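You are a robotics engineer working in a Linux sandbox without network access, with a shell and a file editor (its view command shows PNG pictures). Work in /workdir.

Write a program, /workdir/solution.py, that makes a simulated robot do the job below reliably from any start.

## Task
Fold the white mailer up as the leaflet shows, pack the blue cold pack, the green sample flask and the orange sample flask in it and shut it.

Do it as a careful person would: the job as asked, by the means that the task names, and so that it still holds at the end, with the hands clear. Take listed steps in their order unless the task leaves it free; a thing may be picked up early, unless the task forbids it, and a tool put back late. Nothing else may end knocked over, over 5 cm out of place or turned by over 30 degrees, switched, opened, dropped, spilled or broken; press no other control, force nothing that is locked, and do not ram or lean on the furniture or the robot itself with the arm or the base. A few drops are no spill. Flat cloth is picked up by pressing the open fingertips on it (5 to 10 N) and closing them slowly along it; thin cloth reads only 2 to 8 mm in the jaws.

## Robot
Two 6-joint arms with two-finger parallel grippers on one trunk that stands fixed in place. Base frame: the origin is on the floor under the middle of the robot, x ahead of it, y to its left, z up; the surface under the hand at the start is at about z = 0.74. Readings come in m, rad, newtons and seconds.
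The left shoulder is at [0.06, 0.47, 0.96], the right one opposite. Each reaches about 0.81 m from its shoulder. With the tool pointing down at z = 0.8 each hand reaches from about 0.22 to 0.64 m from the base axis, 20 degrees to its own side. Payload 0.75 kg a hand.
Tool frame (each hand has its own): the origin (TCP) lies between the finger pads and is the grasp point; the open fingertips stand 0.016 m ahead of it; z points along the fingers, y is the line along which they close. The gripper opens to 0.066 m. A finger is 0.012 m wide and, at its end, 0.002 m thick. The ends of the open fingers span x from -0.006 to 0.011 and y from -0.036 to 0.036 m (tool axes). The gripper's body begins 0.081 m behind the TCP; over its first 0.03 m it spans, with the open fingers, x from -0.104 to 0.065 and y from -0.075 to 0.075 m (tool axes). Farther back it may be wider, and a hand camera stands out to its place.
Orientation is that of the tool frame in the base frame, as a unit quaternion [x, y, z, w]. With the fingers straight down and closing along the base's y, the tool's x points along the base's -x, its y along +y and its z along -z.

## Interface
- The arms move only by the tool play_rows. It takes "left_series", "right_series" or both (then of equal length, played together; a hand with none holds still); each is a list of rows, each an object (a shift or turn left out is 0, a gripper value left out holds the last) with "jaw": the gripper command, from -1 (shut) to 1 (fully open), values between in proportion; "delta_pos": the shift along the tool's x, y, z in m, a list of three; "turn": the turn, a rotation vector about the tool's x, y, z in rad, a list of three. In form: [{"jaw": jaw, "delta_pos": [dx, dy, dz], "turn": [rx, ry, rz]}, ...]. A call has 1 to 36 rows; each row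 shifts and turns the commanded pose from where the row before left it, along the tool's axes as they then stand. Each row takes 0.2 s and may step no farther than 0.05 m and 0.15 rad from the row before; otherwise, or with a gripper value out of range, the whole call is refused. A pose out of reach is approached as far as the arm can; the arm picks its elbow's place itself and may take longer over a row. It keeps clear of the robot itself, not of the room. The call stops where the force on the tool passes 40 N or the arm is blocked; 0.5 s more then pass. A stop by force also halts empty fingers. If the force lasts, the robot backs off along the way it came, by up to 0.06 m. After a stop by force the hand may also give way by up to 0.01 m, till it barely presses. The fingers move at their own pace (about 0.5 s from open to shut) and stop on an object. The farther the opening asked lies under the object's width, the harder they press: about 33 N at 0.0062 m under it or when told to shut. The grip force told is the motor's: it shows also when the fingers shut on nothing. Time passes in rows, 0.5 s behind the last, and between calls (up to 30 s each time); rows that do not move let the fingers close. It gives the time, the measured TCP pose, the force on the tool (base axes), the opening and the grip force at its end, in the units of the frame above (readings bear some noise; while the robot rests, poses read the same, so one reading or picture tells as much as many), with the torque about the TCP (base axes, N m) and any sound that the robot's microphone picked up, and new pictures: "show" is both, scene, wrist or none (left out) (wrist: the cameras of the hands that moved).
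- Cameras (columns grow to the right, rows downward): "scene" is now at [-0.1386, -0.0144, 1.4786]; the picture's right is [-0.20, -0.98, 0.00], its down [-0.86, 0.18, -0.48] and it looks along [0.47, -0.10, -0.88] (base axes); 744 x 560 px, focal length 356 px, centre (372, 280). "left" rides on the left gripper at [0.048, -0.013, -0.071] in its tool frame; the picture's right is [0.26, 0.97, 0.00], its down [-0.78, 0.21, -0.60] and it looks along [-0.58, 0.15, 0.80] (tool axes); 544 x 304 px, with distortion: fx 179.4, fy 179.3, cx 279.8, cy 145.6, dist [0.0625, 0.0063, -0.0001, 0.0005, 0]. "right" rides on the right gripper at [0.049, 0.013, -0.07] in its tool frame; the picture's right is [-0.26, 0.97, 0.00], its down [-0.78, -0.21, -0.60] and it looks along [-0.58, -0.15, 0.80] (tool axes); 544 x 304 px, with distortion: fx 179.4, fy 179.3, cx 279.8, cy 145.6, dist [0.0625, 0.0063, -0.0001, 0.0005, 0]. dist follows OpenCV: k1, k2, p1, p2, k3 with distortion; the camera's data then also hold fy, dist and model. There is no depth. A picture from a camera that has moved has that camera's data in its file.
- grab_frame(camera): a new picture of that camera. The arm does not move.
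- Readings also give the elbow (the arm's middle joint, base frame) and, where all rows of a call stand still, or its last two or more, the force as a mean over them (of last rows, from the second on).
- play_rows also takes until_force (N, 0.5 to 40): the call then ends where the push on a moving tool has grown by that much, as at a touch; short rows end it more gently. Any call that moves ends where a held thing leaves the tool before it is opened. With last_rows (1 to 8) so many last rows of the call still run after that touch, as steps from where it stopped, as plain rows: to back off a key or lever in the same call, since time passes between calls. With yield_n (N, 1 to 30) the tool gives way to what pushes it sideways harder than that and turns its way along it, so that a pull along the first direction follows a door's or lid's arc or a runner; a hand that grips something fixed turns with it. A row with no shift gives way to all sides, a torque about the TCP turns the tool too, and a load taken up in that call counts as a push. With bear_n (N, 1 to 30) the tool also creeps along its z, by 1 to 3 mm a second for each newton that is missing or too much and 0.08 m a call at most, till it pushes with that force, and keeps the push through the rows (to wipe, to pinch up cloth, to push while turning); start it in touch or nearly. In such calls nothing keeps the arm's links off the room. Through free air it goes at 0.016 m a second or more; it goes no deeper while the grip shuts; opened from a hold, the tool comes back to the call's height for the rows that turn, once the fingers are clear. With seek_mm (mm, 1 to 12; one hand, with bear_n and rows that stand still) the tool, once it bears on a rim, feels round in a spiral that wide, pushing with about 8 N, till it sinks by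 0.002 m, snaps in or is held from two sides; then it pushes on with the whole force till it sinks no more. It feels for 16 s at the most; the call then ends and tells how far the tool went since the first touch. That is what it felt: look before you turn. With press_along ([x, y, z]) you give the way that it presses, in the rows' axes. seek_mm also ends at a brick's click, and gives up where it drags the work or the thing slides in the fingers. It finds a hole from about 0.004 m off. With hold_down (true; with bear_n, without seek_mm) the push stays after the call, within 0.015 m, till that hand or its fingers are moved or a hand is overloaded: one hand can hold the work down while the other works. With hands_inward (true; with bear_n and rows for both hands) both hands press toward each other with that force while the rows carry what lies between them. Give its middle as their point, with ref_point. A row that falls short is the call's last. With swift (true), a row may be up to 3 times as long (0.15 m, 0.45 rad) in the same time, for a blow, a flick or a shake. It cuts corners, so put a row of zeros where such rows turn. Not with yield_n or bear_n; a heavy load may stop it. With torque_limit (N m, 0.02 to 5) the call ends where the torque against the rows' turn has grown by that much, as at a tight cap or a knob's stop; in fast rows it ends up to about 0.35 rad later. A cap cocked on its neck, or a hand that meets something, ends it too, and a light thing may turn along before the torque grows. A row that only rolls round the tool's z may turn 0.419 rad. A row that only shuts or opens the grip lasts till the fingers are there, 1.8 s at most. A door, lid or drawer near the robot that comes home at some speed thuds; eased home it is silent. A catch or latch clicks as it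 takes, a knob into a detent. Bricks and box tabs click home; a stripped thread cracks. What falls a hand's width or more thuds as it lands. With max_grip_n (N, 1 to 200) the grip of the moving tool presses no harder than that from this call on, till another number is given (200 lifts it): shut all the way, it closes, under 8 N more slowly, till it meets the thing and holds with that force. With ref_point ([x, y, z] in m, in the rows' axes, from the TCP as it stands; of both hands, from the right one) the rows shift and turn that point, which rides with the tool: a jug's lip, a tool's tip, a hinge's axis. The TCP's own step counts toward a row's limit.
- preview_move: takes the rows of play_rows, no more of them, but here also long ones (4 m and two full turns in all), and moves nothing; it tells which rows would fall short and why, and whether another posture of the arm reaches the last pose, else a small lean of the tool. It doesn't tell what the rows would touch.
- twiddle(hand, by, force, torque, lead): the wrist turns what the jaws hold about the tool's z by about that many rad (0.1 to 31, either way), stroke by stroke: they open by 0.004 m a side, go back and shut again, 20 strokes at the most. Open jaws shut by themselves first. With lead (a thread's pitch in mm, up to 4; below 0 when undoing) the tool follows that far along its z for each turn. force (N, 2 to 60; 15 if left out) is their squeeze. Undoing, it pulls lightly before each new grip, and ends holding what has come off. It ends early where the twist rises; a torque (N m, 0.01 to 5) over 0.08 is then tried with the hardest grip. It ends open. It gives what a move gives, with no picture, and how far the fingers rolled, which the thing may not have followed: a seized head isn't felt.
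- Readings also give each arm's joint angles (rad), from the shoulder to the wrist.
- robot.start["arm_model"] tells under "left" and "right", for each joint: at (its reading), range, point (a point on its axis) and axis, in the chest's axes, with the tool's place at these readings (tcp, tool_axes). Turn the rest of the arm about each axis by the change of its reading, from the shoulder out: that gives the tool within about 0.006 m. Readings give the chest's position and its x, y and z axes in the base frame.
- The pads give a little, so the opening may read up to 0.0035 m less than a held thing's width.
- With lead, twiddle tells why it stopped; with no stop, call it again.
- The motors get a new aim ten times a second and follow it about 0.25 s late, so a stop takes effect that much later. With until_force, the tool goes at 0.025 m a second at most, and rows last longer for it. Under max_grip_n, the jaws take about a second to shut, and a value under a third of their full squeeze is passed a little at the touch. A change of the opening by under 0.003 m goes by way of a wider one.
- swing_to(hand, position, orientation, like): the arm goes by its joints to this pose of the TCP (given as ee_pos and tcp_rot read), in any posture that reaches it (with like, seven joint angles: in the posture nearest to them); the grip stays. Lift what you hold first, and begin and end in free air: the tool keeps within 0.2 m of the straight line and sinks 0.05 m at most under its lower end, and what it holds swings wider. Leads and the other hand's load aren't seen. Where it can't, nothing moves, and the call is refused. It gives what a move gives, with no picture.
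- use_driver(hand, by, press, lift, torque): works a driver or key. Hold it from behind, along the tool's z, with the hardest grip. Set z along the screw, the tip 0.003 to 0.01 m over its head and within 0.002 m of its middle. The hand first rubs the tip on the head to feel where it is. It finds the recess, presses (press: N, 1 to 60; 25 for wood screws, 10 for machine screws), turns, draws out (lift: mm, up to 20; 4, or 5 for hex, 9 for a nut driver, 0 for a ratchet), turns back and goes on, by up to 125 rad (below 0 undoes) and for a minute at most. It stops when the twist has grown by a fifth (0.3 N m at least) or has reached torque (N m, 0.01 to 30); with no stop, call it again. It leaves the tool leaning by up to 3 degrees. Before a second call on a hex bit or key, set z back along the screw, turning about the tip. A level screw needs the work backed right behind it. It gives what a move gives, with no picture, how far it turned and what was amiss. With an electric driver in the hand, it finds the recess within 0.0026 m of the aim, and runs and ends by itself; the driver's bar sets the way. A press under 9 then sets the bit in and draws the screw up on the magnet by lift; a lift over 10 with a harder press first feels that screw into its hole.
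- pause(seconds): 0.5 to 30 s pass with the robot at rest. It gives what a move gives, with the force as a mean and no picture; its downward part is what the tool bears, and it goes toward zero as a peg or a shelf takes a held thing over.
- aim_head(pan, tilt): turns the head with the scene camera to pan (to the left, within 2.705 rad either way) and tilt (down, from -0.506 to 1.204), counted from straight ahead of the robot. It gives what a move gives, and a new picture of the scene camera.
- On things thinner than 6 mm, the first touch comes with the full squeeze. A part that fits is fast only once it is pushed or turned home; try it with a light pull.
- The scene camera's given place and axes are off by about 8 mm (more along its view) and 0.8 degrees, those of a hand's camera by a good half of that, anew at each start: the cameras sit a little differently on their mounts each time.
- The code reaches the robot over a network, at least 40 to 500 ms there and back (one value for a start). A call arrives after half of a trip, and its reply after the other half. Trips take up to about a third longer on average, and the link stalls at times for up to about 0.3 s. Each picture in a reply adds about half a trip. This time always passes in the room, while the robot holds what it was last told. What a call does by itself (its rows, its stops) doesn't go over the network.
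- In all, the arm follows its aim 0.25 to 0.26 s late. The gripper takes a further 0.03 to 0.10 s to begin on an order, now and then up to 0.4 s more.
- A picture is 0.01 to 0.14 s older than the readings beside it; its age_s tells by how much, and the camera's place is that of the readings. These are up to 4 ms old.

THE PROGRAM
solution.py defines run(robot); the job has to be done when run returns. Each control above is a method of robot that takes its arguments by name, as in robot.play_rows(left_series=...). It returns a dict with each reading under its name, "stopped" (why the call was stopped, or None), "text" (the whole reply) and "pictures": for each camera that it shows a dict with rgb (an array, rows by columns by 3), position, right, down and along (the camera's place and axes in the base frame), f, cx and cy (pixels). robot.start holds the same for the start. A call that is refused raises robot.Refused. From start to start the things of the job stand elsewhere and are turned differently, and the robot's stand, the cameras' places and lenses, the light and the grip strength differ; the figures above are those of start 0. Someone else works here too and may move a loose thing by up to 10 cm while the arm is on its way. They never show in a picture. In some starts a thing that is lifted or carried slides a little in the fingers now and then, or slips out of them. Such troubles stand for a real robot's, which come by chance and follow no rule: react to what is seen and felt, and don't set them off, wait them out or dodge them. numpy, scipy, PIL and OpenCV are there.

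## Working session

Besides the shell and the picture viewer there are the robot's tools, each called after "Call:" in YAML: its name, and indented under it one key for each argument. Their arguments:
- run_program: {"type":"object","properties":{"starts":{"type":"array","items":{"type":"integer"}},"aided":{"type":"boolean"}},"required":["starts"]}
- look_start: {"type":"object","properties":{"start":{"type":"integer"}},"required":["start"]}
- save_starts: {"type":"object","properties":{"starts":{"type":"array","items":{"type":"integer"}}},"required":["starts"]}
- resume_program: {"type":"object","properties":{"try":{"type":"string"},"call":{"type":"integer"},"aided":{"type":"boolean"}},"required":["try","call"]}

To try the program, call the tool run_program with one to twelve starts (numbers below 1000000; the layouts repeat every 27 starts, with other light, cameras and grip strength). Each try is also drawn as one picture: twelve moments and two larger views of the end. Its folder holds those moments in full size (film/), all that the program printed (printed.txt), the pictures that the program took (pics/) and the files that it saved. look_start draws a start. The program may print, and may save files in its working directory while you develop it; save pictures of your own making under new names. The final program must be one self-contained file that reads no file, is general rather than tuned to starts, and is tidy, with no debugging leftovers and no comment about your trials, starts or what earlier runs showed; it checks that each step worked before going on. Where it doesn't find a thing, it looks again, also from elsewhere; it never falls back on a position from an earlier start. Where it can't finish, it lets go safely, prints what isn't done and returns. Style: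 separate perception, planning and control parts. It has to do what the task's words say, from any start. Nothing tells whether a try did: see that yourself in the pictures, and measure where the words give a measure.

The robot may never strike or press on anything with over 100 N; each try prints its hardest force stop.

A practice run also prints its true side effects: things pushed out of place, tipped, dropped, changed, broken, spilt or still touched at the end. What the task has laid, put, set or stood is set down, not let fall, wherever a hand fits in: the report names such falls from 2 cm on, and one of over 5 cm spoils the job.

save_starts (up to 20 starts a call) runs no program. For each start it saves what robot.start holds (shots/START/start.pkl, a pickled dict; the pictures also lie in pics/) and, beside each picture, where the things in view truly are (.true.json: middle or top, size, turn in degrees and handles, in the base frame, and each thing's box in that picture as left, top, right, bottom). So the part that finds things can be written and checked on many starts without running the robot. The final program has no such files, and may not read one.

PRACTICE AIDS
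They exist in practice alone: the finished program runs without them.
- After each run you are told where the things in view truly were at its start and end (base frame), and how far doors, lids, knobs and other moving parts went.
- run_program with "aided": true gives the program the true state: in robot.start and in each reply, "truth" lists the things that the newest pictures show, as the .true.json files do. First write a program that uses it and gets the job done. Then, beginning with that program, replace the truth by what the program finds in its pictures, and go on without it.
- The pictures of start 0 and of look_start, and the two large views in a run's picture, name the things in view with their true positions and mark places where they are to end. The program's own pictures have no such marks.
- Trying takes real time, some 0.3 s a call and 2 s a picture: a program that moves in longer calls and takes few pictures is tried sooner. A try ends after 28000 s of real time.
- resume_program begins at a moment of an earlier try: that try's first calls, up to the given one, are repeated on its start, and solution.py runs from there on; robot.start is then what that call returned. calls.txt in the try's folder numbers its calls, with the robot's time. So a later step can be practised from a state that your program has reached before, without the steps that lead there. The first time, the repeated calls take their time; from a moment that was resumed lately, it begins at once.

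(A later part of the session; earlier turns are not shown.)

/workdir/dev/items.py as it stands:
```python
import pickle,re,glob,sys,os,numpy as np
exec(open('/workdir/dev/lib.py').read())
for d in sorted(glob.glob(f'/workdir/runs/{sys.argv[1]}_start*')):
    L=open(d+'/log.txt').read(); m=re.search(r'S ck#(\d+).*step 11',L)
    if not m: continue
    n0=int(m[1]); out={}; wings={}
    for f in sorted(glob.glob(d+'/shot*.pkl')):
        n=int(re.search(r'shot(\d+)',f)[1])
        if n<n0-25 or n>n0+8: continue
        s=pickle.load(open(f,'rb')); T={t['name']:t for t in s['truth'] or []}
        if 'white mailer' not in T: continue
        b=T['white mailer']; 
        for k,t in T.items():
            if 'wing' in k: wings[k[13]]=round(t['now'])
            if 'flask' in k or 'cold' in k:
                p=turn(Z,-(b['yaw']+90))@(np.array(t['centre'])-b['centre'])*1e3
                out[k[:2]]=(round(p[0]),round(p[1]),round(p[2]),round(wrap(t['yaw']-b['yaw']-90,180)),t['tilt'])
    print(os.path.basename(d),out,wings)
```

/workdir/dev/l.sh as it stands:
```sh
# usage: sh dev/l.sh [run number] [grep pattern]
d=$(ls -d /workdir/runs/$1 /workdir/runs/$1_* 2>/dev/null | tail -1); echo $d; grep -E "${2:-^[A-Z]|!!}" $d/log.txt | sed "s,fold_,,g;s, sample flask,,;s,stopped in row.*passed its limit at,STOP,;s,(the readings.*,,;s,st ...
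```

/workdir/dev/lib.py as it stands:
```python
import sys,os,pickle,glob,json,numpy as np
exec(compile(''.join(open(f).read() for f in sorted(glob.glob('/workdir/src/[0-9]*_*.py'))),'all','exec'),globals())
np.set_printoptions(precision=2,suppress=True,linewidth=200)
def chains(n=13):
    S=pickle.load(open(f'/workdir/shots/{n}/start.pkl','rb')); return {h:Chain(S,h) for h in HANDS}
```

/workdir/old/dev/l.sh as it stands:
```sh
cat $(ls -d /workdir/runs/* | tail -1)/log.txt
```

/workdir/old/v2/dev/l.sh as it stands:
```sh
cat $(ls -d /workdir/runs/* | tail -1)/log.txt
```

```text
truly, parts that move: white mailer left inner wall turns from 90 (shut) to 0 (open) degrees: 0 at the start, -0.4 to 110.3 on the way, 87.5 at the end; white mailer left wall top turns from 90 (shut) to 0 (open) degrees: 0 at the start, -0.3 to 96.2 on the way, 92 at the end; white mailer right outer wall turns from 90 (shut) to 0 (open) degrees: -0 at the start, -0.9 to 90.3 on the way, 89.6 at the end; white mailer right back ear turns from 90 (shut) to 0 (open) degrees: 0 at the start, -65.7 to 151.4 on the way, 89.5 at the end; white mailer left back ear turns from 90 (shut) to 0 (open) degrees: 0 at the start, -65.7 to 139.4 on the way, 89.5 at the end; white mailer left outer wall turns from 90 (shut) to 0 (open) degrees: -0 at the start, -2.2 to 90.4 on the way, 89.6 at the end; white mailer right wall top turns from 90 (shut) to 0 (open) degrees: 0 at the start, 0 to 96.3 on the way, 89.3 at the end; white mailer back wall turns from 90 (shut) to 0 (open) degrees: -0 at the start, -0.7 to 159.4 on the way, 87.8 at the end

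start 34: the program ran to its end; ended at 832 s after 470 calls; force stops 1, the hardest at 40 N; side effects: none; picture: runs/110_start34/film.png
truly, at the start (base frame, m): white mailer middle [0.264, -0.211, 0.741], turned -109.0 degrees; blue cold pack middle [0.339, 0.108, 0.748], turned 8.0 degrees; white mailer inside top [0.268, -0.212, 0.743], turned -109.0 degrees; green sample flask middle [0.528, -0.074, 0.749], turned -98.0 degrees; orange sample flask middle [0.515, -0.454, 0.749], turned -75.0 degrees; white mailer left inner wall middle [0.332, -0.01, 0.741], turned to 0.0 degrees (shut 90.0, open 0.0); white mailer left wall top middle [0.319, -0.048, 0.741], turned to 0.0 degrees (shut 90.0, open 0.0); white mailer left outer wall middle [0.306, -0.087, 0.741], turned to -0.0 degrees (shut 90.0, open 0.0); white mailer left front ear middle [0.211, -0.07, 0.741], turned to -0.0 degrees (shut 90.0, open 0.0); white mailer left back ear middle [0.392, -0.131, 0.741], turned to 0.0 degrees (shut 90.0, open 0.0); white mailer right back ear middle [0.318, -0.352, 0.741], turned to 0.0 degrees (shut 90.0, open 0.0); white mailer right outer wall middle [0.223, -0.335, 0.741], turned to -0.0 degrees (shut 90.0, open 0.0); white mailer right wall top middle [0.21, -0.374, 0.741], turned to 0.0 degrees (shut 90.0, open 0.0); white mailer front wall middle [0.173, -0.18, 0.741], turned to -0.0 degrees (shut 90.0, open 0.0); white mailer right inner wall middle [0.197, -0.412, 0.741], turned to 0.0 degrees (shut 90.0, open 0.0); white mailer right lid wing middle [0.411, -0.376, 0.741], turned to 0.0 degrees (shut 90.0, open 0.0)
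truly, at the end (base frame, m): white mailer middle [0.351, -0.093, 0.741], turned -91.0 degrees; green sample flask middle [0.356, -0.062, 0.752], turned -2.0 degrees; yellow cream spout middle [0.291, 0.262, 0.76], turned -55.0 degrees; white mailer left wall top middle [0.353, -0.003, 0.816], turned to 91.4 degrees (shut 90.0, open 0.0); white mailer left outer wall middle [0.353, 0.0, 0.779], turned to 89.6 degrees (shut 90.0, open 0.0); milk tank middle [0.515, 0.245, 0.782], turned -90.0 degrees; white mailer left inner wall middle [0.353, -0.007, 0.779], turned to 88.1 degrees (shut 90.0, open 0.0); white mailer right wall top middle [0.349, -0.184, 0.816], turned to 90.5 degrees (shut 90.0, open 0.0); orange float middle [0.325, 0.415, 0.75], turned -90.0 degrees; white mailer right outer wall middle [0.349, -0.187, 0.779], turned to 89.6 degrees (shut 90.0, open 0.0); brass bowl nut middle [0.215, 0.4, 0.746], turned -180.0 degrees; white mailer right inner wall middle [0.349, -0.18, 0.78], turned to 88.9 degrees (shut 90.0, open 0.0); white mailer lid middle [0.353, -0.093, 0.814], turned to 93.0 degrees (shut 90.0, open 0.0); white mailer right lid wing middle [0.353, -0.173, 0.786], turned to 94.0 degrees (shut 90.0, open 0.0); blue float chamber middle [0.47, 0.415, 0.758], turned -90.0 degrees; white mailer tuck flap middle [0.296, -0.092, 0.778], turned to 86.4 degrees (shut 90.0, open 0.0)
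truly, parts that move: white mailer left inner wall turns from 90 (shut) to 0 (open) degrees: 0 at the start, -0.8 to 109.5 on the way, 88.1 at the end; white mailer left wall top turns from 90 (shut) to 0 (open) degrees: 0 at the start, -0.7 to 98 on the way, 91.4 at the end; white mailer left outer wall turns from 90 (shut) to 0 (open) degrees: -0 at the start, -0.3 to 90.3 on the way, 89.6 at the end; white mailer left front ear turns from 90 (shut) to 0 (open) degrees: -0 at the start, -1.5 to 162.2 on the way, 89.5 at the end; white mailer left back ear turns from 90 (shut) to 0 (open) degrees: 0 at the start, -73.3 to 140.4 on the way, 89.5 at the end; white mailer right back ear turns from 90 (shut) to 0 (open) degrees: 0 at the start, -73.3 to 158.5 on the way, 89.5 at the end; white mailer right outer wall turns from 90 (shut) to 0 (open) degrees: -0 at the start, -0.6 to 90.3 on the way, 89.6 at the end; white mailer right wall top turns from 90 (shut) to 0 (open) degrees: 0 at the start, -0.2 to 93.3 on the way, 90.5 at the end

start 36: the program ran to its end; ended at 558 s after 259 calls; force stops 1, the hardest at 40 N; side effects: none; picture: runs/110_start36/film.png
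truly, at the start (base frame, m): white mailer middle [0.305, -0.212, 0.741], turned -81.0 degrees; blue cold pack middle [0.386, 0.087, 0.748], turned -21.0 degrees; white mailer inside top [0.309, -0.211, 0.743], turned -81.0 degrees; green sample flask middle [0.511, 0.047, 0.749], turned -105.0 degrees; orange sample flask middle [0.444, -0.449, 0.749], turned -114.0 degrees; white mailer right outer wall middle [0.325, -0.341, 0.741], turned to -0.0 degrees (shut 90.0, open 0.0); white mailer right back ear middle [0.417, -0.312, 0.741], turned to 0.0 degrees (shut 90.0, open 0.0); white mailer right wall top middle [0.331, -0.381, 0.741], turned to 0.0 degrees (shut 90.0, open 0.0); white mailer right inner wall middle [0.337, -0.421, 0.741], turned to 0.0 degrees (shut 90.0, open 0.0); white mailer back wall middle [0.401, -0.197, 0.741], turned to -0.0 degrees (shut 90.0, open 0.0); white mailer right front ear middle [0.229, -0.341, 0.741], turned to -0.0 degrees (shut 90.0, open 0.0); white mailer right lid wing middle [0.511, -0.291, 0.741], turned to 0.0 degrees (shut 90.0, open 0.0); white mailer front wall middle [0.21, -0.226, 0.741], turned to -0.0 degrees (shut 90.0, open 0.0); white mailer lid middle [0.494, -0.182, 0.741], turned to -0.0 degrees (shut 90.0, open 0.0); white mailer left inner wall middle [0.273, -0.002, 0.741], turned to 0.0 degrees (shut 90.0, open 0.0); white mailer left wall top middle [0.279, -0.042, 0.741], turned to 0.0 degrees (shut 90.0, open 0.0)
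truly, at the end (base frame, m): white mailer middle [0.371, -0.186, 0.744], turned -84.0 degrees; blue cold pack middle [0.413, 0.116, 0.748], turned -21.0 degrees; white mailer inside top [0.375, -0.185, 0.745], turned -84.0 degrees; green sample flask middle [0.511, 0.047, 0.749], turned -105.0 degrees; orange sample flask middle [0.475, -0.457, 0.749], turned -114.0 degrees; white mailer right inner wall middle [0.392, -0.373, 0.815], turned to -0.1 degrees (shut 90.0, open 0.0); white mailer right wall top middle [0.388, -0.341, 0.791], turned to -0.2 degrees (shut 90.0, open 0.0); yellow cream spout middle [0.291, 0.262, 0.76], turned -55.0 degrees; white mailer right outer wall middle [0.384, -0.308, 0.766], turned to 37.1 degrees (shut 90.0, open 0.0); white mailer right front ear middle [0.3, -0.309, 0.773], turned to -8.3 degrees (shut 90.0, open 0.0); white mailer left inner wall middle [0.353, 0.012, 0.781], turned to 42.2 degrees (shut 90.0, open 0.0); milk tank middle [0.515, 0.245, 0.782], turned -90.0 degrees; white mailer right back ear middle [0.475, -0.27, 0.768], turned to 79.8 degrees (shut 90.0, open 0.0); orange float middle [0.325, 0.415, 0.75], turned -90.0 degrees; white mailer left wall top middle [0.355, -0.015, 0.753], turned to 0.9 degrees (shut 90.0, open 0.0); brass bowl nut middle [0.215, 0.4, 0.746], turned 180.0 degrees
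truly, parts that move: white mailer right outer wall turns from 90 (shut) to 0 (open) degrees: -0 at the start, -0.7 to 83.6 on the way, 37.1 at the end; white mailer right back ear turns from 90 (shut) to 0 (open) degrees: 0 at the start, 0 to 135.9 on the way, 79.8 at the end; white mailer right wall top turns from 90 (shut) to 0 (open) degrees: 0 at the start, -0.2 to 0.2 on the way, -0.2 at the end; white mailer right inner wall turns from 90 (shut) to 0 (open) degrees: 0 at the start, -0.1 to 0.1 on the way, -0.1 at the end; white mailer back wall turns from 90 (shut) to 0 (open) degrees: -0 at the start, -4.2 to 11.9 on the way, 2 at the end; white mailer right front ear turns from 90 (shut) to 0 (open) degrees: -0 at the start, -22.2 to 0.5 on the way, -8.3 at the end; white mailer right lid wing turns from 90 (shut) to 0 (open) degrees: 0 at the start, 0 to 10.5 on the way, 10.4 at the end; white mailer front wall turns from 90 (shut) to 0 (open) degrees: -0 at the start, -1.5 to 91.1 on the way, 52.2 at the end
FAILED fold the left wall over its ears a left ear is not folded in

start 39: the program ran to its end; ended at 786 s after 462 calls; force stops 2, the hardest at 40 N; side effects: none; picture: runs/110_start39/film.png
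truly, at the start (base frame, m): white mailer middle [0.283, -0.229, 0.741], turned -101.0 degrees; blue cold pack middle [0.413, 0.09, 0.748], turned 28.0 degrees; white mailer inside top [0.287, -0.229, 0.743], turned -101.0 degrees; green sample flask middle [0.537, 0.027, 0.749], turned -93.0 degrees; orange sample flask middle [0.542, -0.462, 0.749], turned -80.0 degrees; white mailer left inner wall middle [0.322, -0.02, 0.741], turned to 0.0 degrees (shut 90.0, open 0.0); white mailer left wall top middle [0.315, -0.06, 0.741], turned to 0.0 degrees (shut 90.0, open 0.0); white mailer left outer wall middle [0.307, -0.1, 0.741], turned to -0.0 degrees (shut 90.0, open 0.0); white mailer left front ear middle [0.211, -0.096, 0.741], turned to -0.0 degrees (shut 90.0, open 0.0); white mailer left back ear middle [0.398, -0.132, 0.741], turned to 0.0 degrees (shut 90.0, open 0.0); white mailer front wall middle [0.188, -0.211, 0.741], turned to -0.0 degrees (shut 90.0, open 0.0); white mailer right wall top middle [0.251, -0.397, 0.741], turned to 0.0 degrees (shut 90.0, open 0.0); white mailer right outer wall middle [0.258, -0.357, 0.741], turned to -0.0 degrees (shut 90.0, open 0.0); white mailer right back ear middle [0.355, -0.361, 0.741], turned to 0.0 degrees (shut 90.0, open 0.0); white mailer left lid wing middle [0.491, -0.156, 0.741], turned to 0.0 degrees (shut 90.0, open 0.0); yellow cream spout middle [0.291, 0.262, 0.76], turned -55.0 degrees
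truly, at the end (base frame, m): green sample flask middle [0.358, -0.053, 0.752], turned -1.0 degrees; yellow cream spout middle [0.291, 0.262, 0.76], turned -55.0 degrees; white mailer left wall top middle [0.354, 0.006, 0.816], turned to 90.9 degrees (shut 90.0, open 0.0); white mailer left outer wall middle [0.354, 0.009, 0.779], turned to 89.6 degrees (shut 90.0, open 0.0); milk tank middle [0.515, 0.245, 0.782], turned -90.0 degrees; white mailer left inner wall middle [0.354, 0.002, 0.779], turned to 88.5 degrees (shut 90.0, open 0.0); white mailer right wall top middle [0.353, -0.174, 0.817], turned to 89.7 degrees (shut 90.0, open 0.0); orange float middle [0.325, 0.415, 0.75], turned -90.0 degrees; brass bowl nut middle [0.215, 0.4, 0.746], turned -180.0 degrees; white mailer right outer wall middle [0.353, -0.178, 0.779], turned to 89.6 degrees (shut 90.0, open 0.0); white mailer lid middle [0.359, -0.084, 0.814], turned to 94.8 degrees (shut 90.0, open 0.0); white mailer right inner wall middle [0.353, -0.171, 0.78], turned to 89.8 degrees (shut 90.0, open 0.0); white mailer right lid wing middle [0.36, -0.165, 0.786], turned to 93.5 degrees (shut 90.0, open 0.0); blue float chamber middle [0.47, 0.415, 0.758], turned -90.0 degrees; white mailer tuck flap middle [0.3, -0.084, 0.778], turned to 84.4 degrees (shut 90.0, open 0.0); white mailer front wall middle [0.291, -0.084, 0.779], turned to 84.3 degrees (shut 90.0, open 0.0)
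truly, parts that move: white mailer left inner wall turns from 90 (shut) to 0 (open) degrees: 0 at the start, -0.1 to 110.4 on the way, 88.5 at the end; white mailer left wall top turns from 90 (shut) to 0 (open) degrees: 0 at the start, -1.8 to 94.9 on the way, 90.9 at the end; white mailer left outer wall turns from 90 (shut) to 0 (open) degrees: -0 at the start, -0.1 to 90.3 on the way, 89.6 at the end; white mailer left front ear turns from 90 (shut) to 0 (open) degrees: -0 at the start, -1.5 to 154.5 on the way, 89.5 at the end; white mailer left back ear turns from 90 (shut) to 0 (open) degrees: 0 at the start, -68.7 to 138.3 on the way, 89.5 at the end; white mailer front wall turns from 90 (shut) to 0 (open) degrees: -0 at the start, -0 to 91.4 on the way, 84.3 at the end; white mailer right wall top turns from 90 (shut) to 0 (open) degrees: 0 at the start, -0.2 to 92.2 on the way, 89.7 at the end; white mailer right outer wall turns from 90 (shut) to 0 (open) degrees: -0 at the start, -1 to 90.3 on the way, 89.6 at the end

start 41: the program ran to its end; ended at 795 s after 426 calls; force stops 0; side effects: none; picture: runs/110_start41/film.png
truly, at the start (base frame, m): white mailer middle [0.305, -0.209, 0.741], turned -90.0 degrees; blue cold pack middle [0.378, 0.101, 0.748], turned -3.0 degrees; white mailer inside top [0.309, -0.209, 0.743], turned -90.0 degrees; green sample flask middle [0.512, 0.029, 0.749], turned -82.0 degrees; orange sample flask middle [0.556, -0.465, 0.749], turned -121.0 degrees; white mailer left inner wall middle [0.305, 0.003, 0.741], turned to 0.0 degrees (shut 90.0, open 0.0); white mailer left wall top middle [0.305, -0.037, 0.741], turned to 0.0 degrees (shut 90.0, open 0.0); white mailer left outer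 wall middle [0.305, -0.078, 0.741], turned to -0.0 degrees (shut 90.0, open 0.0); white mailer left back ear middle [0.4, -0.093, 0.741], turned to 0.0 degrees (shut 90.0, open 0.0); white mailer left front ear middle [0.21, -0.092, 0.741], turned to -0.0 degrees (shut 90.0, open 0.0); white mailer left lid wing middle [0.496, -0.099, 0.741], turned to 0.0 degrees (shut 90.0, open 0.0); white mailer right inner wall middle [0.305, -0.421, 0.741], turned to 0.0 degrees (shut 90.0, open 0.0); milk tank middle [0.515, 0.245, 0.782], turned -90.0 degrees; white mailer right wall top middle [0.305, -0.381, 0.741], turned to 0.0 degrees (shut 90.0, open 0.0); yellow cream spout middle [0.291, 0.262, 0.76], turned -55.0 degrees; white mailer back wall middle [0.401, -0.209, 0.741], turned to -0.0 degrees (shut 90.0, open 0.0)
truly, at the end (base frame, m): white mailer middle [0.365, -0.083, 0.741], turned -89.0 degrees; green sample flask middle [0.365, -0.051, 0.752], turned 1.0 degrees; yellow cream spout middle [0.291, 0.262, 0.76], turned -55.0 degrees; white mailer left wall top middle [0.363, 0.007, 0.816], turned to 92.5 degrees (shut 90.0, open 0.0); white mailer left outer wall middle [0.363, 0.011, 0.779], turned to 89.6 degrees (shut 90.0, open 0.0); milk tank middle [0.515, 0.245, 0.782], turned -90.0 degrees; white mailer left inner wall middle [0.364, 0.004, 0.779], turned to 86.9 degrees (shut 90.0, open 0.0); orange float middle [0.325, 0.415, 0.75], turned -90.0 degrees; white mailer right wall top middle [0.366, -0.173, 0.816], turned to 91.0 degrees (shut 90.0, open 0.0); brass bowl nut middle [0.215, 0.4, 0.746], turned 180.0 degrees; white mailer lid middle [0.37, -0.083, 0.814], turned to 94.6 degrees (shut 90.0, open 0.0); white mailer right outer wall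 middle [0.366, -0.176, 0.779], turned to 89.6 degrees (shut 90.0, open 0.0); white mailer right inner wall middle [0.366, -0.169, 0.779], turned to 88.4 degrees (shut 90.0, open 0.0); white mailer right lid wing middle [0.372, -0.162, 0.786], turned to 94.8 degrees (shut 90.0, open 0.0); blue float chamber middle [0.47, 0.415, 0.758], turned -90.0 degrees; white mailer tuck flap middle [0.311, -0.084, 0.778], turned to 84.6 degrees (shut 90.0, open 0.0)
truly, parts that move: white mailer left inner wall turns from 90 (shut) to 0 (open) degrees: 0 at the start, 0 to 110.2 on the way, 86.9 at the end; white mailer left wall top turns from 90 (shut) to 0 (open) degrees: 0 at the start, -0.3 to 98.1 on the way, 92.5 at the end; white mailer left outer wall turns from 90 (shut) to 0 (open) degrees: -0 at the start, -0.4 to 90.3 on the way, 89.6 at the end; white mailer left back ear turns from 90 (shut) to 0 (open) degrees: 0 at the start, -72.5 to 134.8 on the way, 89.5 at the end; white mailer left front ear turns from 90 (shut) to 0 (open) degrees: -0 at the start, -1.3 to 153.7 on the way, 89.5 at the end; white mailer left lid wing turns from 90 (shut) to 0 (open) degrees: 0 at the start, 0 to 172 on the way, 103.2 at the end; white mailer right inner wall turns from 90 (shut) to 0 (open) degrees: 0 at the start, -0.2 to 110.3 on the way, 88.4 at the end; white mailer right wall top turns from 90 (shut) to 0 (open) degrees: 0 at the start, -0.2 to 95.7 on the way, 91 at the end

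start 44: the program ran to its end; ended at 805 s after 398 calls; force stops 0; side effects: none; picture: runs/110_start44/film.png
truly, at the start (base frame, m): white mailer middle [0.275, -0.233, 0.741], turned -82.0 degrees; blue cold pack middle [0.444, 0.109, 0.748], turned -2.0 degrees; white mailer inside top [0.279, -0.233, 0.743], turned -82.0 degrees; green sample flask middle [0.553, -0.033, 0.749], turned -50.0 degrees; orange sample flask middle [0.421, -0.457, 0.749], turned -93.0 degrees; white mailer left inner wall middle [0.247, -0.023, 0.741], turned to 0.0 degrees (shut 90.0, open 0.0); white mailer left wall top middle [0.253, -0.063, 0.741], turned to 0.0 degrees (shut 90.0, open 0.0); white mailer left outer wall middle [0.258, -0.103, 0.741], turned to -0.0 degrees (shut 90.0, open 0.0); white mailer left back ear middle [0.354, -0.105, 0.741], turned to 0.0 degrees (shut 90.0, open 0.0); white mailer right wall top middle [0.298, -0.404, 0.741], turned to 0.0 degrees (shut 90.0, open 0.0); white mailer right inner wall middle [0.303, -0.444, 0.741], turned to 0.0 degrees (shut 90.0, open 0.0); white mailer right outer wall middle [0.292, -0.363, 0.741], turned to -0.0 degrees (shut 90.0, open 0.0); white mailer right back ear middle [0.385, -0.336, 0.741], turned to 0.0 degrees (shut 90.0, open 0.0); white mailer left lid wing middle [0.45, -0.099, 0.741], turned to 0.0 degrees (shut 90.0, open 0.0); white mailer right front ear middle [0.196, -0.361, 0.741], turned to -0.0 degrees (shut 90.0, open 0.0); white mailer right lid wing middle [0.479, -0.317, 0.741], turned to 0.0 degrees (shut 90.0, open 0.0)
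truly, at the end (base frame, m): white mailer middle [0.354, -0.085, 0.741], turned -89.0 degrees; blue cold pack middle [0.356, -0.121, 0.751], turned 0.0 degrees; green sample flask middle [0.36, -0.053, 0.752], turned 1.0 degrees; yellow cream spout middle [0.291, 0.262, 0.76], turned -55.0 degrees; white mailer left wall top middle [0.352, 0.006, 0.816], turned to 92.1 degrees (shut 90.0, open 0.0); white mailer left outer wall middle [0.352, 0.009, 0.779], turned to 89.6 degrees (shut 90.0, open 0.0); white mailer left inner wall middle [0.352, 0.002, 0.779], turned to 87.3 degrees (shut 90.0, open 0.0); milk tank middle [0.515, 0.245, 0.782], turned -90.0 degrees; white mailer right wall top middle [0.355, -0.175, 0.817], turned to 89.5 degrees (shut 90.0, open 0.0); orange float middle [0.325, 0.415, 0.75], turned -90.0 degrees; brass bowl nut middle [0.215, 0.4, 0.746], turned -180.0 degrees; white mailer right outer wall middle [0.355, -0.178, 0.779], turned to 89.6 degrees (shut 90.0, open 0.0); white mailer lid middle [0.354, -0.085, 0.814], turned to 91.3 degrees (shut 90.0, open 0.0); white mailer right inner wall middle [0.355, -0.171, 0.78], turned to 89.9 degrees (shut 90.0, open 0.0); white mailer right lid wing middle [0.357, -0.164, 0.786], turned to 95.1 degrees (shut 90.0, open 0.0); blue float chamber middle [0.47, 0.415, 0.758], turned -90.0 degrees
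truly, parts that move: white mailer left inner wall turns from 90 (shut) to 0 (open) degrees: 0 at the start, 0 to 110.5 on the way, 87.3 at the end; white mailer left wall top turns from 90 (shut) to 0 (open) degrees: 0 at the start, -0.6 to 97 on the way, 92.1 at the end; white mailer left outer wall turns from 90 (shut) to 0 (open) degrees: -0 at the start, -0.3 to 90.4 on the way, 89.6 at the end; white mailer left back ear turns from 90 (shut) to 0 (open) degrees: 0 at the start, -75 to 136.9 on the way, 89.5 at the end; white mailer right wall top turns from 90 (shut) to 0 (open) degrees: 0 at the start, -0.5 to 91.8 on the way, 89.5 at the end; white mailer right inner wall turns from 90 (shut) to 0 (open) degrees: 0 at the start, -0.3 to 109.6 on the way, 89.9 at the end; white mailer right outer wall turns from 90 (shut) to 0 (open) degrees: -0 at the start, -0.3 to 90.3 on the way, 89.6 at the end; white mailer right back ear turns from 90 (shut) to 0 (open) degrees: 0 at the start, -75 to 156.4 on the way, 89.5 at the end

start 47: the program ran to its end; ended at 793 s after 433 calls; force stops 0; side effects: none; picture: runs/110_start47/film.png
truly, at the start (base frame, m): white mailer middle [0.276, -0.197, 0.741], turned -111.0 degrees; blue cold pack middle [0.383, 0.09, 0.748], turned 5.0 degrees; white mailer inside top [0.279, -0.199, 0.743], turned -111.0 degrees; green sample flask middle [0.517, 0.012, 0.749], turned -105.0 degrees; orange sample flask middle [0.526, -0.476, 0.749], turned -72.0 degrees; white mailer left wall top middle [0.337, -0.037, 0.741], turned to 0.0 degrees (shut 90.0, open 0.0); white mailer left inner wall middle [0.351, 0.001, 0.741], turned to 0.0 degrees (shut 90.0, open 0.0); white mailer left outer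 wall middle [0.322, -0.075, 0.741], turned to -0.0 degrees (shut 90.0, open 0.0); white mailer left front ear middle [0.228, -0.055, 0.741], turned to -0.0 degrees (shut 90.0, open 0.0); white mailer left back ear middle [0.406, -0.122, 0.741], turned to 0.0 degrees (shut 90.0, open 0.0); white mailer right lid wing middle [0.416, -0.368, 0.741], turned to 0.0 degrees (shut 90.0, open 0.0); white mailer front wall middle [0.186, -0.163, 0.741], turned to -0.0 degrees (shut 90.0, open 0.0); white mailer right back ear middle [0.324, -0.34, 0.741], turned to 0.0 degrees (shut 90.0, open 0.0); white mailer lid middle [0.455, -0.265, 0.741], turned to -0.0 degrees (shut 90.0, open 0.0); white mailer back wall middle [0.366, -0.231, 0.741], turned to -0.0 degrees (shut 90.0, open 0.0); white mailer tuck flap middle [0.54, -0.297, 0.741], turned to -0.0 degrees (shut 90.0, open 0.0)
truly, at the end (base frame, m): white mailer middle [0.362, -0.087, 0.741], turned -89.0 degrees; white mailer inside top [0.366, -0.087, 0.743], turned -89.0 degrees; green sample flask middle [0.366, -0.056, 0.752], turned 1.0 degrees; orange sample flask middle [0.368, -0.109, 0.769], turned 1.0 degrees; yellow cream spout middle [0.291, 0.262, 0.76], turned -55.0 degrees; white mailer left wall top middle [0.361, 0.004, 0.816], turned to 92.0 degrees (shut 90.0, open 0.0); milk tank middle [0.515, 0.245, 0.782], turned -90.0 degrees; white mailer left outer wall middle [0.361, 0.007, 0.779], turned to 89.6 degrees (shut 90.0, open 0.0); white mailer left inner wall middle [0.361, 0.0, 0.779], turned to 87.4 degrees (shut 90.0, open 0.0); white mailer right wall top middle [0.363, -0.177, 0.816], turned to 90.6 degrees (shut 90.0, open 0.0); orange float middle [0.325, 0.415, 0.75], turned -90.0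 degrees; brass bowl nut middle [0.215, 0.4, 0.746], turned 180.0 degrees; white mailer right outer wall middle [0.363, -0.18, 0.779], turned to 89.6 degrees (shut 90.0, open 0.0); white mailer right inner wall middle [0.363, -0.173, 0.779], turned to 88.9 degrees (shut 90.0, open 0.0); white mailer lid middle [0.362, -0.087, 0.814], turned to 91.3 degrees (shut 90.0, open 0.0); white mailer right lid wing middle [0.365, -0.167, 0.786], turned to 94.0 degrees (shut 90.0, open 0.0)
truly, parts that move: white mailer left wall top turns from 90 (shut) to 0 (open) degrees: 0 at the start, -0.2 to 97.8 on the way, 92 at the end; white mailer left inner wall turns from 90 (shut) to 0 (open) degrees: 0 at the start, 0 to 110.4 on the way, 87.4 at the end; white mailer left outer wall turns from 90 (shut) to 0 (open) degrees: -0 at the start, -0.5 to 90.4 on the way, 89.6 at the end; white mailer left front ear turns from 90 (shut) to 0 (open) degrees: -0 at the start, -0.3 to 155 on the way, 89.5 at the end; white mailer left back ear turns from 90 (shut) to 0 (open) degrees: 0 at the start, -72.5 to 137.6 on the way, 89.5 at the end; white mailer right lid wing turns from 90 (shut) to 0 (open) degrees: 0 at the start, 0 to 172 on the way, 94 at the end; white mailer front wall turns from 90 (shut) to 0 (open) degrees: -0 at the start, -0 to 91.2 on the way, 84.5 at the end; white mailer right back ear turns from 90 (shut) to 0 (open) degrees: 0 at the start, -72.5 to 154.8 on the way, 89.5 at the end

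start 50: the program ran to its end; ended at 763 s after 413 calls; force stops 0; side effects: none; picture: runs/110_start50/film.png
truly, at the start (base frame, m): white mailer middle [0.295, -0.217, 0.741], turned -101.0 degrees; blue cold pack middle [0.387, 0.08, 0.748], turned -4.0 degrees; white mailer inside top [0.298, -0.218, 0.743], turned -101.0 degrees; green sample flask middle [0.564, 0.019, 0.749], turned -99.0 degrees; orange sample flask middle [0.56, -0.441, 0.749], turned -111.0 degrees; white mailer right back ear middle [0.366, -0.349, 0.741], turned to 0.0 degrees (shut 90.0, open 0.0); white mailer right wall top middle [0.262, -0.386, 0.741], turned to 0.0 degrees (shut 90.0, open 0.0); white mailer right outer wall middle [0.27, -0.346, 0.741], turned to -0.0 degrees (shut 90.0, open 0.0); white mailer right inner wall middle [0.254, -0.425, 0.741], turned to 0.0 degrees (shut 90.0, open 0.0); white mailer right lid wing middle [0.461, -0.361, 0.741], turned to 0.0 degrees (shut 90.0, open 0.0); white mailer back wall middle [0.389, -0.235, 0.741], turned to -0.0 degrees (shut 90.0, open 0.0); white mailer lid middle [0.483, -0.253, 0.741], turned to -0.0 degrees (shut 90.0, open 0.0); white mailer left inner wall middle [0.335, -0.009, 0.741], turned to 0.0 degrees (shut 90.0, open 0.0); white mailer left wall top middle [0.327, -0.048, 0.741], turned to 0.0 degrees (shut 90.0, open 0.0); white mailer left outer wall middle [0.319, -0.088, 0.741], turned to -0.0 degrees (shut 90.0, open 0.0); white mailer left front ear middle [0.223, -0.085, 0.741], turned to -0.0 degrees (shut 90.0, open 0.0)
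truly, at the end (base frame, m): white mailer middle [0.352, -0.087, 0.741], turned -91.0 degrees; green sample flask middle [0.356, -0.055, 0.752], turned -1.0 degrees; yellow cream spout middle [0.291, 0.262, 0.76], turned -55.0 degrees; white mailer left wall top middle [0.354, 0.003, 0.816], turned to 91.5 degrees (shut 90.0, open 0.0); white mailer left outer wall middle [0.354, 0.006, 0.779], turned to 89.6 degrees (shut 90.0, open 0.0); white mailer left inner wall middle [0.354, -0.001, 0.779], turned to 88.0 degrees (shut 90.0, open 0.0); milk tank middle [0.515, 0.245, 0.782], turned -90.0 degrees; white mailer right wall top middle [0.351, -0.177, 0.817], turned to 89.3 degrees (shut 90.0, open 0.0); orange float middle [0.325, 0.415, 0.75], turned -90.0 degrees; brass bowl nut middle [0.215, 0.4, 0.746], turned -180.0 degrees; white mailer right outer wall middle [0.351, -0.181, 0.779], turned to 89.6 degrees (shut 90.0, open 0.0); white mailer lid middle [0.355, -0.087, 0.814], turned to 93.3 degrees (shut 90.0, open 0.0); white mailer right inner wall middle [0.351, -0.173, 0.78], turned to 90.2 degrees (shut 90.0, open 0.0); white mailer right lid wing middle [0.355, -0.167, 0.786], turned to 94.3 degrees (shut 90.0, open 0.0); blue float chamber middle [0.47, 0.415, 0.758], turned -90.0 degrees; white mailer tuck flap middle [0.297, -0.086, 0.778], turned to 86.0 degrees (shut 90.0, open 0.0)
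truly, parts that move: white mailer right back ear turns from 90 (shut) to 0 (open) degrees: 0 at the start, -72.9 to 153 on the way, 89.6 at the end; white mailer right wall top turns from 90 (shut) to 0 (open) degrees: 0 at the start, -0.2 to 95.5 on the way, 89.3 at the end; white mailer right outer wall turns from 90 (shut) to 0 (open) degrees: -0 at the start, -0.8 to 90.3 on the way, 89.6 at the end; white mailer right inner wall turns from 90 (shut) to 0 (open) degrees: 0 at the start, -0.2 to 109.9 on the way, 90.2 at the end; white mailer right lid wing turns from 90 (shut) to 0 (open) degrees: 0 at the start, -3.5 to 172 on the way, 94.3 at the end; white mailer back wall turns from 90 (shut) to 0 (open) degrees: -0 at the start, -0.6 to 161.3 on the way, 89 at the end; white mailer lid turns from 90 (shut) to 0 (open) degrees: -0 at the start, -22.7 to 93.4 on the way, 93.3 at the end; white mailer left inner wall turns from 90 (shut) to 0 (open) degrees: 0 at the start, -0.3 to 110.1 on the way, 88 at the end
```

```bash
cd /workdir; for s in 28 29 31 34 36 39 41 44 47 50; do echo == $s; sh dev/l.sh 110_start$s '^T|STOP|stopped' 170; done; python3 dev/items.py 110
```

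```text
== 28
/workdir/runs/110_start28
T #89 TROUBLE back: the back wall did not rise
T #103 TROUBLE back>take_handle>pinch>check_grip: the left hand has no proper hold of the blank's end
T #115 TROUBLE back>take_handle>pinch>check_grip: the left hand has no proper hold of the blank's end
T #127 TROUBLE back>take_handle>pinch>check_grip: the left hand has no proper hold of the blank's end
T #143 TROUBLE back>take_handle>pinch>check_grip: the left hand has no proper hold of the blank's end
T FAILED fold up the back wall the left hand has no proper hold of the blank's end
== 29
/workdir/runs/110_start29
 #314 pack>set_in R20 [1 32 13] e[0 1 7] F[1 2 1] w44.4  !! TOUCH
 #315 pack>set_in R2 [1 32 13] e[0 1 7] F[-3 -1 1] w44.4  !! TOUCH
== 31
/workdir/runs/110_start31
T #88 TROUBLE back>check_grip: the left hand has no proper hold of the blank's end
== 34
/workdir/runs/110_start34
 #81 take_handle>bend_left_end L3 [-14 197 28] e[-14 13 -26] F[6 -11 -2] w66.2 R3 [52 -15 2] e[3 4 -1] F[1 1 1] w66.1  !! STOP 40 N 
T #81 TROUBLE take_handle>bend_left_end: a move was STOP 40 N 
 #344 pack>set_in R20 [2 -24 12] e[1 0 6] F[-2 -2 -2] w54.5  !! TOUCH
 #345 pack>set_in R2 [2 -24 12] e[1 0 6] F[-3 -2 0] w54.5  !! TOUCH
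 #375 pack>set_in R20 [1 31 12] e[0 0 6] F[4 4 0] w44.5  !! TOUCH
 #376 pack>set_in R2 [1 31 12] e[0 0 6] F[1 1 2] w44.5  !! TOUCH
 #456 shut>tuck_flap R2 [-27 -29 108] e[4 1 18] F[-1 0 0] w52.2  !! stopped in row 1 (right hand): the held thing left the tool; the commanded pose is now the measured on
 #458 shut>tuck_flap R3 [-29 -29 94] e[2 1 4] F[0 0 0] w51.8  !! stopped in row 3 (right hand): the held thing left the tool; the commanded pose is now the measured one
== 36
/workdir/runs/110_start36
 #69 take_handle>bend_left_end L3 [-10 205 39] e[-10 16 -20] F[3 -6 -1] w66.0 R3 [11 -21 2] e[0 -4 -1] F[0 -1 1] w66.1  !! STOP 40 N 
T #69 TROUBLE take_handle>bend_left_end: a move was STOP 40 N 
T #113 TROUBLE front>pinch>check_grip: the right hand has no proper hold of the front panel
T #160 TROUBLE leftW>raise_leftW>check_ears: a left ear is not folded in
T #181 TROUBLE leftW>raise_leftW>check_ears: a left ear is not folded in
T #202 TROUBLE leftW>raise_leftW>check_ears: a left ear is not folded in
T #223 TROUBLE leftW>raise_leftW>check_ears: a left ear is not folded in
T #255 TROUBLE leftW>raise_leftW>check_ears: a left ear is not folded in
T FAILED fold the left wall over its ears a left ear is not folded in
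== 39
/workdir/runs/110_start39
 #63 take_handle>bend_left_end L3 [-12 207 20] e[-12 4 -24] F[0 -2 3] w65.7 R3 [23 -16 2] e[1 1 -1] F[3 2 1] w66.0  !! STOP 40 N 
T #63 TROUBLE take_handle>bend_left_end: a move was STOP 40 N 
 #87 take_handle>bend_left_end L3 [-9 208 39] e[-9 18 -22] F[1 -2 2] w66.3 R3 [14 -12 3] e[0 1 0] F[0 0 1] w65.7  !! STOP 40 N 
T #87 TROUBLE take_handle>bend_left_end: a move was STOP 40 N 
 #344 pack>set_in R20 [1 -24 12] e[0 0 6] F[-1 -1 0] w54.4  !! TOUCH
 #345 pack>set_in R2 [2 -24 12] e[1 0 6] F[0 0 -1] w54.4  !! TOUCH
== 41
/workdir/runs/110_start41
 #304 pack>set_in R20 [1 -23 11] e[0 1 5] F[0 0 2] w54.5  !! TOUCH
 #305 pack>set_in R1 [2 -23 11] e[1 1 5] F[0 -1 1] w54.5  !! TOUCH
 #334 pack>set_in R20 [1 33 12] e[0 2 6] F[-3 -4 0] w44.4  !! TOUCH
 #335 pack>set_in R2 [2 34 11] e[1 3 5] F[-2 -2 2] w44.4  !! TOUCH
== 44
/workdir/runs/110_start44
== 47
/workdir/runs/110_start47
 #304 pack>set_in R20 [0 -25 8] e[-1 -1 2] F[-2 -1 0] w54.8  !! TOUCH
 #305 pack>set_in R1 [0 -25 8] e[-1 -1 2] F[-1 0 0] w54.8  !! TOUCH
== 50
/workdir/runs/110_start50
 #293 pack>set_in R20 [1 -23 9] e[0 1 3] F[0 0 2] w54.5  !! TOUCH
 #294 pack>set_in R1 [1 -23 9] e[0 1 3] F[-1 0 -2] w54.5  !! TOUCH
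110_start29 {'bl': (0, -33, 10, -1, 0), 'gr': (5, 30, 11, 0, 0), 'or': (0, -25, 28, 0, 0)} {'r': 94, 'l': 104}
110_start31 {'bl': (2, -35, 10, -1, 0), 'gr': (-1, 31, 11, 0, 0), 'or': (3, -22, 28, -1, 0)} {'r': 95, 'l': 104}
110_start34 {'bl': (2, -31, 10, -1, 0), 'gr': (4, 31, 11, -1, 0), 'or': (2, -21, 28, 0, 0)} {'r': 94, 'l': 104}
110_start39 {'bl': (-2, -36, 10, -3, 0), 'gr': (4, 31, 11, -1, 0), 'or': (3, -23, 28, 1, 0)} {'r': 94, 'l': 104}
110_start41 {'bl': (-2, -34, 10, -2, 0), 'gr': (0, 32, 11, 0, 0), 'or': (5, -24, 28, 1, 0)} {'r': 95, 'l': 104}
110_start44 {'bl': (2, -36, 10, 0, 0), 'gr': (6, 31, 11, 0, 0), 'or': (6, -24, 28, 1, 0)} {'r': 95, 'l': 104}
110_start47 {'bl': (1, -34, 10, 0, 0), 'gr': (4, 31, 11, 0, 0), 'or': (5, -22, 28, 1, 0)} {'r': 94, 'l': 104}
110_start50 {'bl': (2, -35, 10, -1, 0), 'gr': (2, 32, 11, 0, 0), 'or': (4, -22, 28, 1, 0)} {'r': 94, 'l': 104}
```

```bash
cd /workdir; grep -n 'step 2' runs/110_start28/log.txt; awk '/step 2/,0' runs/110_start28/log.txt | cut -c1-200 | head -90
```

```text
36:S ck#47 t108 real 176 step 2: take hold of the blank
S ck#47 t108 real 176 step 2: take hold of the blank
L #48 t108 take_handle>bring_blank>draw_along (258 -191 4.2) err (-0 0 -0.0) mis 0.0 |
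 #49 draw_along>travel R12 [17 -22 61] e[2 -2 1] F[1 0 4] w66.0 
 #50 draw_along>travel L8 [28 204 58] e[-2 -1 -2] F[-5 12 0] w0.2 
L #51 t115 take_handle>bring_blank>draw_along (258 -191 4.3) err (-0 -0 -0.3) mis 0.0 |
 #52 bring_blank>draw_along R6 [15 -22 2] e[0 -2 -1] F[0 0 12] w65.6 
 #53 bring_blank>draw_along L6 [30 207 3] e[0 2 0] F[-4 3 14] w0.2 
 #54 bring_blank>draw_along L1 [30 207 3] e[0 2 0] F[-7 9 10] w0.2 
 #55 bring_blank>draw_along L8 [85 176 2] e[-5 1 -1] F[-9 12 8] w0.2 R8 [54 -42 2] e[-4 7 -1] F[-8 0 14] w65.0 
L #56 t124 take_handle>bring_blank>draw_along (296 -209 2.0) err (-0 -1 -0.6) mis 0.0 |
 #57 take_handle>bring_blank L3 [46 198 37] e[0 1 -6] F[0 -1 -4] w0.2 
L #58 t127 take_handle>bring_blank (297 -209 2.0) err (-0 -0 -0.4) mis 0.0 |
 #59 bend_left_end>travel L3 [0 224 45] e[0 1 -1] F[6 -11 -3] w65.5 
 #60 bend_left_end>feel_table L2 [0 222 13] e[0 -1 1] F[0 0 3] w65.5 
 #61 bend_left_end>feel_table L2 [0 222 5] e[0 -1 -1] F[0 2 6] w65.3 
 #62 bend_left_end>feel_table L1 [0 222 5] e[0 -1 -1] F[4 -5 11] w65.8 
 #63 take_handle>bend_left_end L3 [-1 215 6] e[-1 -1 1] F[-3 19 16] w66.1 R3 [19 -21 2] e[-3 6 -1] F[-4 -3 12] w65.1 
 #64 take_handle>bend_left_end L3 [-9 210 13] e[-9 -4 -8] F[2 5 -6] w66.1 R3 [22 -20 2] e[0 7 -1] F[0 -5 14] w65.7 
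 #65 take_handle>bend_left_end L3 [-11 202 30] e[-11 2 -13] F[-2 15 -3] w66.1 R3 [23 -20 2] e[1 7 -1] F[-2 -11 15] w66.1 
 #66 take_handle>bend_left_end L3 [-7 190 46] e[-7 6 -8] F[-10 28 10] w66.2 R3 [24 -21 2] e[2 6 -1] F[-2 -11 16] w66.1 
 #67 take_handle>bend_left_end L3 [-4 181 54] e[-4 7 -5] F[-9 25 10] w66.1 R3 [23 -22 2] e[1 5 -1] F[-2 -9 12] w65.7 
 #68 take_handle>bend_left_end L2 [-1 184 68] e[-1 2 -4] F[5 -12 -3] w66.0 R2 [24 -23 2] e[2 4 -1] F[-3 2 15] w65.8 
L #69 t143 take_handle>bend_left_end (304 -226 4.0) err (-1 -1 -0.3) Li=11/11 mis 0.0 |
 #70 take_handle>feel_table L3 [1 229 19] e[1 1 -2] F[4 -9 -6] w66.0 
 #71 take_handle>feel_table L1 [1 229 20] e[1 1 -1] F[5 -5 -6] w66.0 
 #72 take_handle>feel_table L2 [-1 228 16] e[-1 0 1] F[-4 6 4] w65.1 
 #73 take_handle>feel_table L1 [-1 228 16] e[-1 0 1] F[-2 5 7] w64.9 
 #74 take_handle L2 [0 222 16] e[0 5 0] F[-5 17 13] w65.9 
 #75 take_handle L2 [-6 211 34] e[-6 -5 3] F[5 -8 -6] w65.6 
 #76 take_handle L2 [-4 207 40] e[-4 -3 4] F[-1 0 4] w65.6 
 #77 take_handle>pinch L4 [-3 208 40] e[-3 -2 4] F[-3 -1 1] w2.2 
 #78 take_handle>let_go R5 [14 -14 81] e[-2 -4 -2] F[0 -1 -5] w65.8 
S ck#79 t159 real 262 step 3: fold up the back wall
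 #80 fold_back>slide_by_handle L5 [16 214 47] e[0 -2 6] F[-6 6 4] w2.0 
L #81 t160 fold_back>slide_by_handle (309 -214 0.4) err (-1 -1 -0.4) Lo=10/8 Lt=9/11 Li=29/29 mis 0.0 |
 #82 fold_back>travel R14 [279 -161 86] e[1 -1 -6] F[-12 2 7] w0.0 
 #83 fold_back L3 [-19 203 79] e[0 -1 2] F[4 -8 -5] w2.4 
 #84 fold_back R5 [279 -57 46] e[1 -7 -6] F[14 -3 -7] w0.0 
 #85 fold_back L3 [0 209 36] e[2 5 -5] F[-5 7 3] w2.3 
 #86 fold_back R6 [230 -16 145] e[-1 0 -8] F[20 0 -7] w0.0 
 #87 fold_back R6 [135 -12 198] e[2 1 -2] F[14 2 -5] w0.0 
 #88 fold_back R6 [44 -23 153] e[4 -1 -1] F[11 2 0] w0.0 
L #89 t177 fold_back (307 -205 1.5) err (3 -5 2.5) B=66/98 lid=2/2 mis 0.135 0.136 0.13 0.116 0.125 | LBe=-10 Li=51
T #89 TROUBLE fold_back: the back wall did not rise
 #90 stand_clear>let_go L4 [5 236 84] e[0 -1 2] F[4 -6 -6] w27.1 
 #91 stand_clear>let_go R4 [79 -66 182] e[-2 2 -2] F[-10 0 0] w24.9 
 #92 rest>travel L9 [20 408 223] e[-3 3 3] F[1 -2 -5] w65.8 
 #93 rest>travel R16 [44 -244 211] e[-2 2 1] F[9 1 2] w66.1 
L #94 t194  (309 -222 14.2) err (106 -34 42.9) Lo=7/nan Lt=6/1 Li=27/27 B=96/48 lid=-4/1 mis 0.128 0.128 0.184 0.187 0.194 |
 #95 take_handle>travel L9 [-2 232 67] e[-2 -4 2] F[2 -1 4] w65.8 
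 #96 take_handle>feel_table L2 [-1 228 22] e[-1 0 1] F[-4 7 4] w65.8 
 #97 take_handle>feel_table L2 [-2 228 16] e[-2 0 1] F[-5 9 8] w65.5 
 #98 fold_back>take_handle L2 [-1 218 16] e[-1 1 0] F[-6 12 11] w66.1 
 #99 fold_back>take_handle L2 [-1 213 33] e[-1 -3 2] F[3 -7 -6] w66.1 
 #100 fold_back>take_handle L2 [-1 213 33] e[-1 3 -3] F[2 -7 -6] w66.1  !! left hand out of reach, approached as far as the arm can: row 1 (row 1: the arm can't take that pose from this posture; short
 #101 fold_back>take_handle L1 [-1 212 34] e[-1 2 -2] F[2 -7 -4] w66.1  !! left hand out of reach, approached as far as the arm can: row 1 (row 1: the arm can't take that pose from this posture; short
 #102 take_handle>pinch L4 [-1 211 35] e[-1 1 -1] F[1 -6 -4] w33.0  !! left hand out of reach, approached as far as the arm can: row 1 (row 1: the arm can't take that pose from this posture; short by 
 #103 take_handle>pinch L3 [2 212 38] e[2 2 2] F[0 -2 5] w0.0 
T #103 TROUBLE fold_back>take_handle>pinch>check_grip: the left hand has no proper hold of the blank's end
 #104 stand_clear>let_go L4 [3 259 76] e[1 2 -2] F[3 -6 -7] w25.0 
 #105 stand_clear>let_go R4 [-15 -230 271] e[-5 1 0] F[-1 1 -4] w66.1 
 #106 rest>travel L15 [114 411 222] e[0 4 2] F[0 -1 -5] w66.0 
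 #107 rest>travel R3 [-9 -232 208] e[-3 1 -2] F[1 0 4] w66.1 
L #108 t225  (307 -227 12.7) err (102 -26 42.4) Lo=11/nan Lt=7/nan Li=28/27 mis 0.157 0.157 0.14 0.144 0.142 | B=47 lid=0
 #109 take_handle>travel L9 [1 235 68] e[1 -1 3] F[2 -1 3] w66.0 
 #110 take_handle>feel_table L2 [2 228 23] e[2 0 2] F[-2 7 4] w66.0 
 #111 take_handle>feel_table L2 [2 229 16] e[2 1 1] F[0 1 9] w66.0 
 #112 fold_back>take_handle L2 [2 219 16] e[2 2 0] F[-2 9 4] w66.0 
 #113 fold_back>take_handle L2 [0 214 31] e[0 -2 0] F[4 -8 -6] w66.0 
 #114 fold_back>take_handle L2 [2 208 39] e[2 -2 3] F[1 -1 4] w66.0 
 #115 take_handle>pinch L4 [2 211 37] e[2 1 1] F[-2 1 2] w0.0 
T #115 TROUBLE fold_back>take_handle>pinch>check_grip: the left hand has no proper hold of the blank's end
 #116 stand_clear>let_go L4 [4 254 79] e[2 -1 2] F[2 -6 -6] w25.1 
 #117 stand_clear>let_go R5 [-5 -225 265] e[-4 2 -1] F[1 0 -4] w66.1 
 #118 rest>travel L14 [107 416 220] e[0 2 0] F[0 0 -6] w66.0 
 #119 rest>travel R3 [-1 -226 209] e[-4 3 -1] F[1 0 3] w66.1 
L #120 t253  (308 -231 11.8) err (101 -28 42.7) Lo=16/nan Lt=2/nan Li=24/27 mis 0.146 0.146 0.153 0.147 0.149 | B=46 lid=0
 #121 take_handle>travel L9 [1 237 63] e[1 1 -2] F[0 0 4] w66.0 
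 #122 take_handle>feel_table L2 [0 229 22] e[0 1 1] F[-4 6 5] w66.0 
 #123 take_handle>feel_table L2 [0 227 16] e[0 -1 1] F[0 2 9] w66.0 
 #124 fold_back>take_handle L2 [2 220 16] e[2 3 0] F[-5 16 12] w66.0 
 #125 fold_back>take_handle L2 [0 213 32] e[0 -3 1] F[4 -8 -7] w66.0 
 #126 fold_back>take_handle L2 [0 208 38] e[0 -2 2] F[0 -1 4] w66.0 
 #127 take_handle>pinch L4 [1 208 37] e[1 -2 1] F[0 -2 3] w0.4 
T #127 TROUBLE fold_back>take_handle>pinch>check_grip: the left hand has no proper hold of the blank's end
 #128 stand_clear>let_go L4 [3 250 79] e[2 -3 2] F[1 -7 -7] w24.9 
 #129 stand_clear>let_go R5 [0 -221 264] e[-1 1 -2] F[-1 0 -5] w66.1 
 #130 rest>travel L14 [99 420 219] e[-1 0 -1] F[1 -1 -5] w66.2 
 #131 rest>travel R3 [8 -223 211] e[2 2 1] F[1 2 4] w66.1 
L #132 t280  (296 -231 15.0) err (87 -27 46.7) Lo=19/nan Lt=4/nan Li=26/27 mis 0.157 0.157 0.164 0.158 0.153 | B=46 lid=0
```

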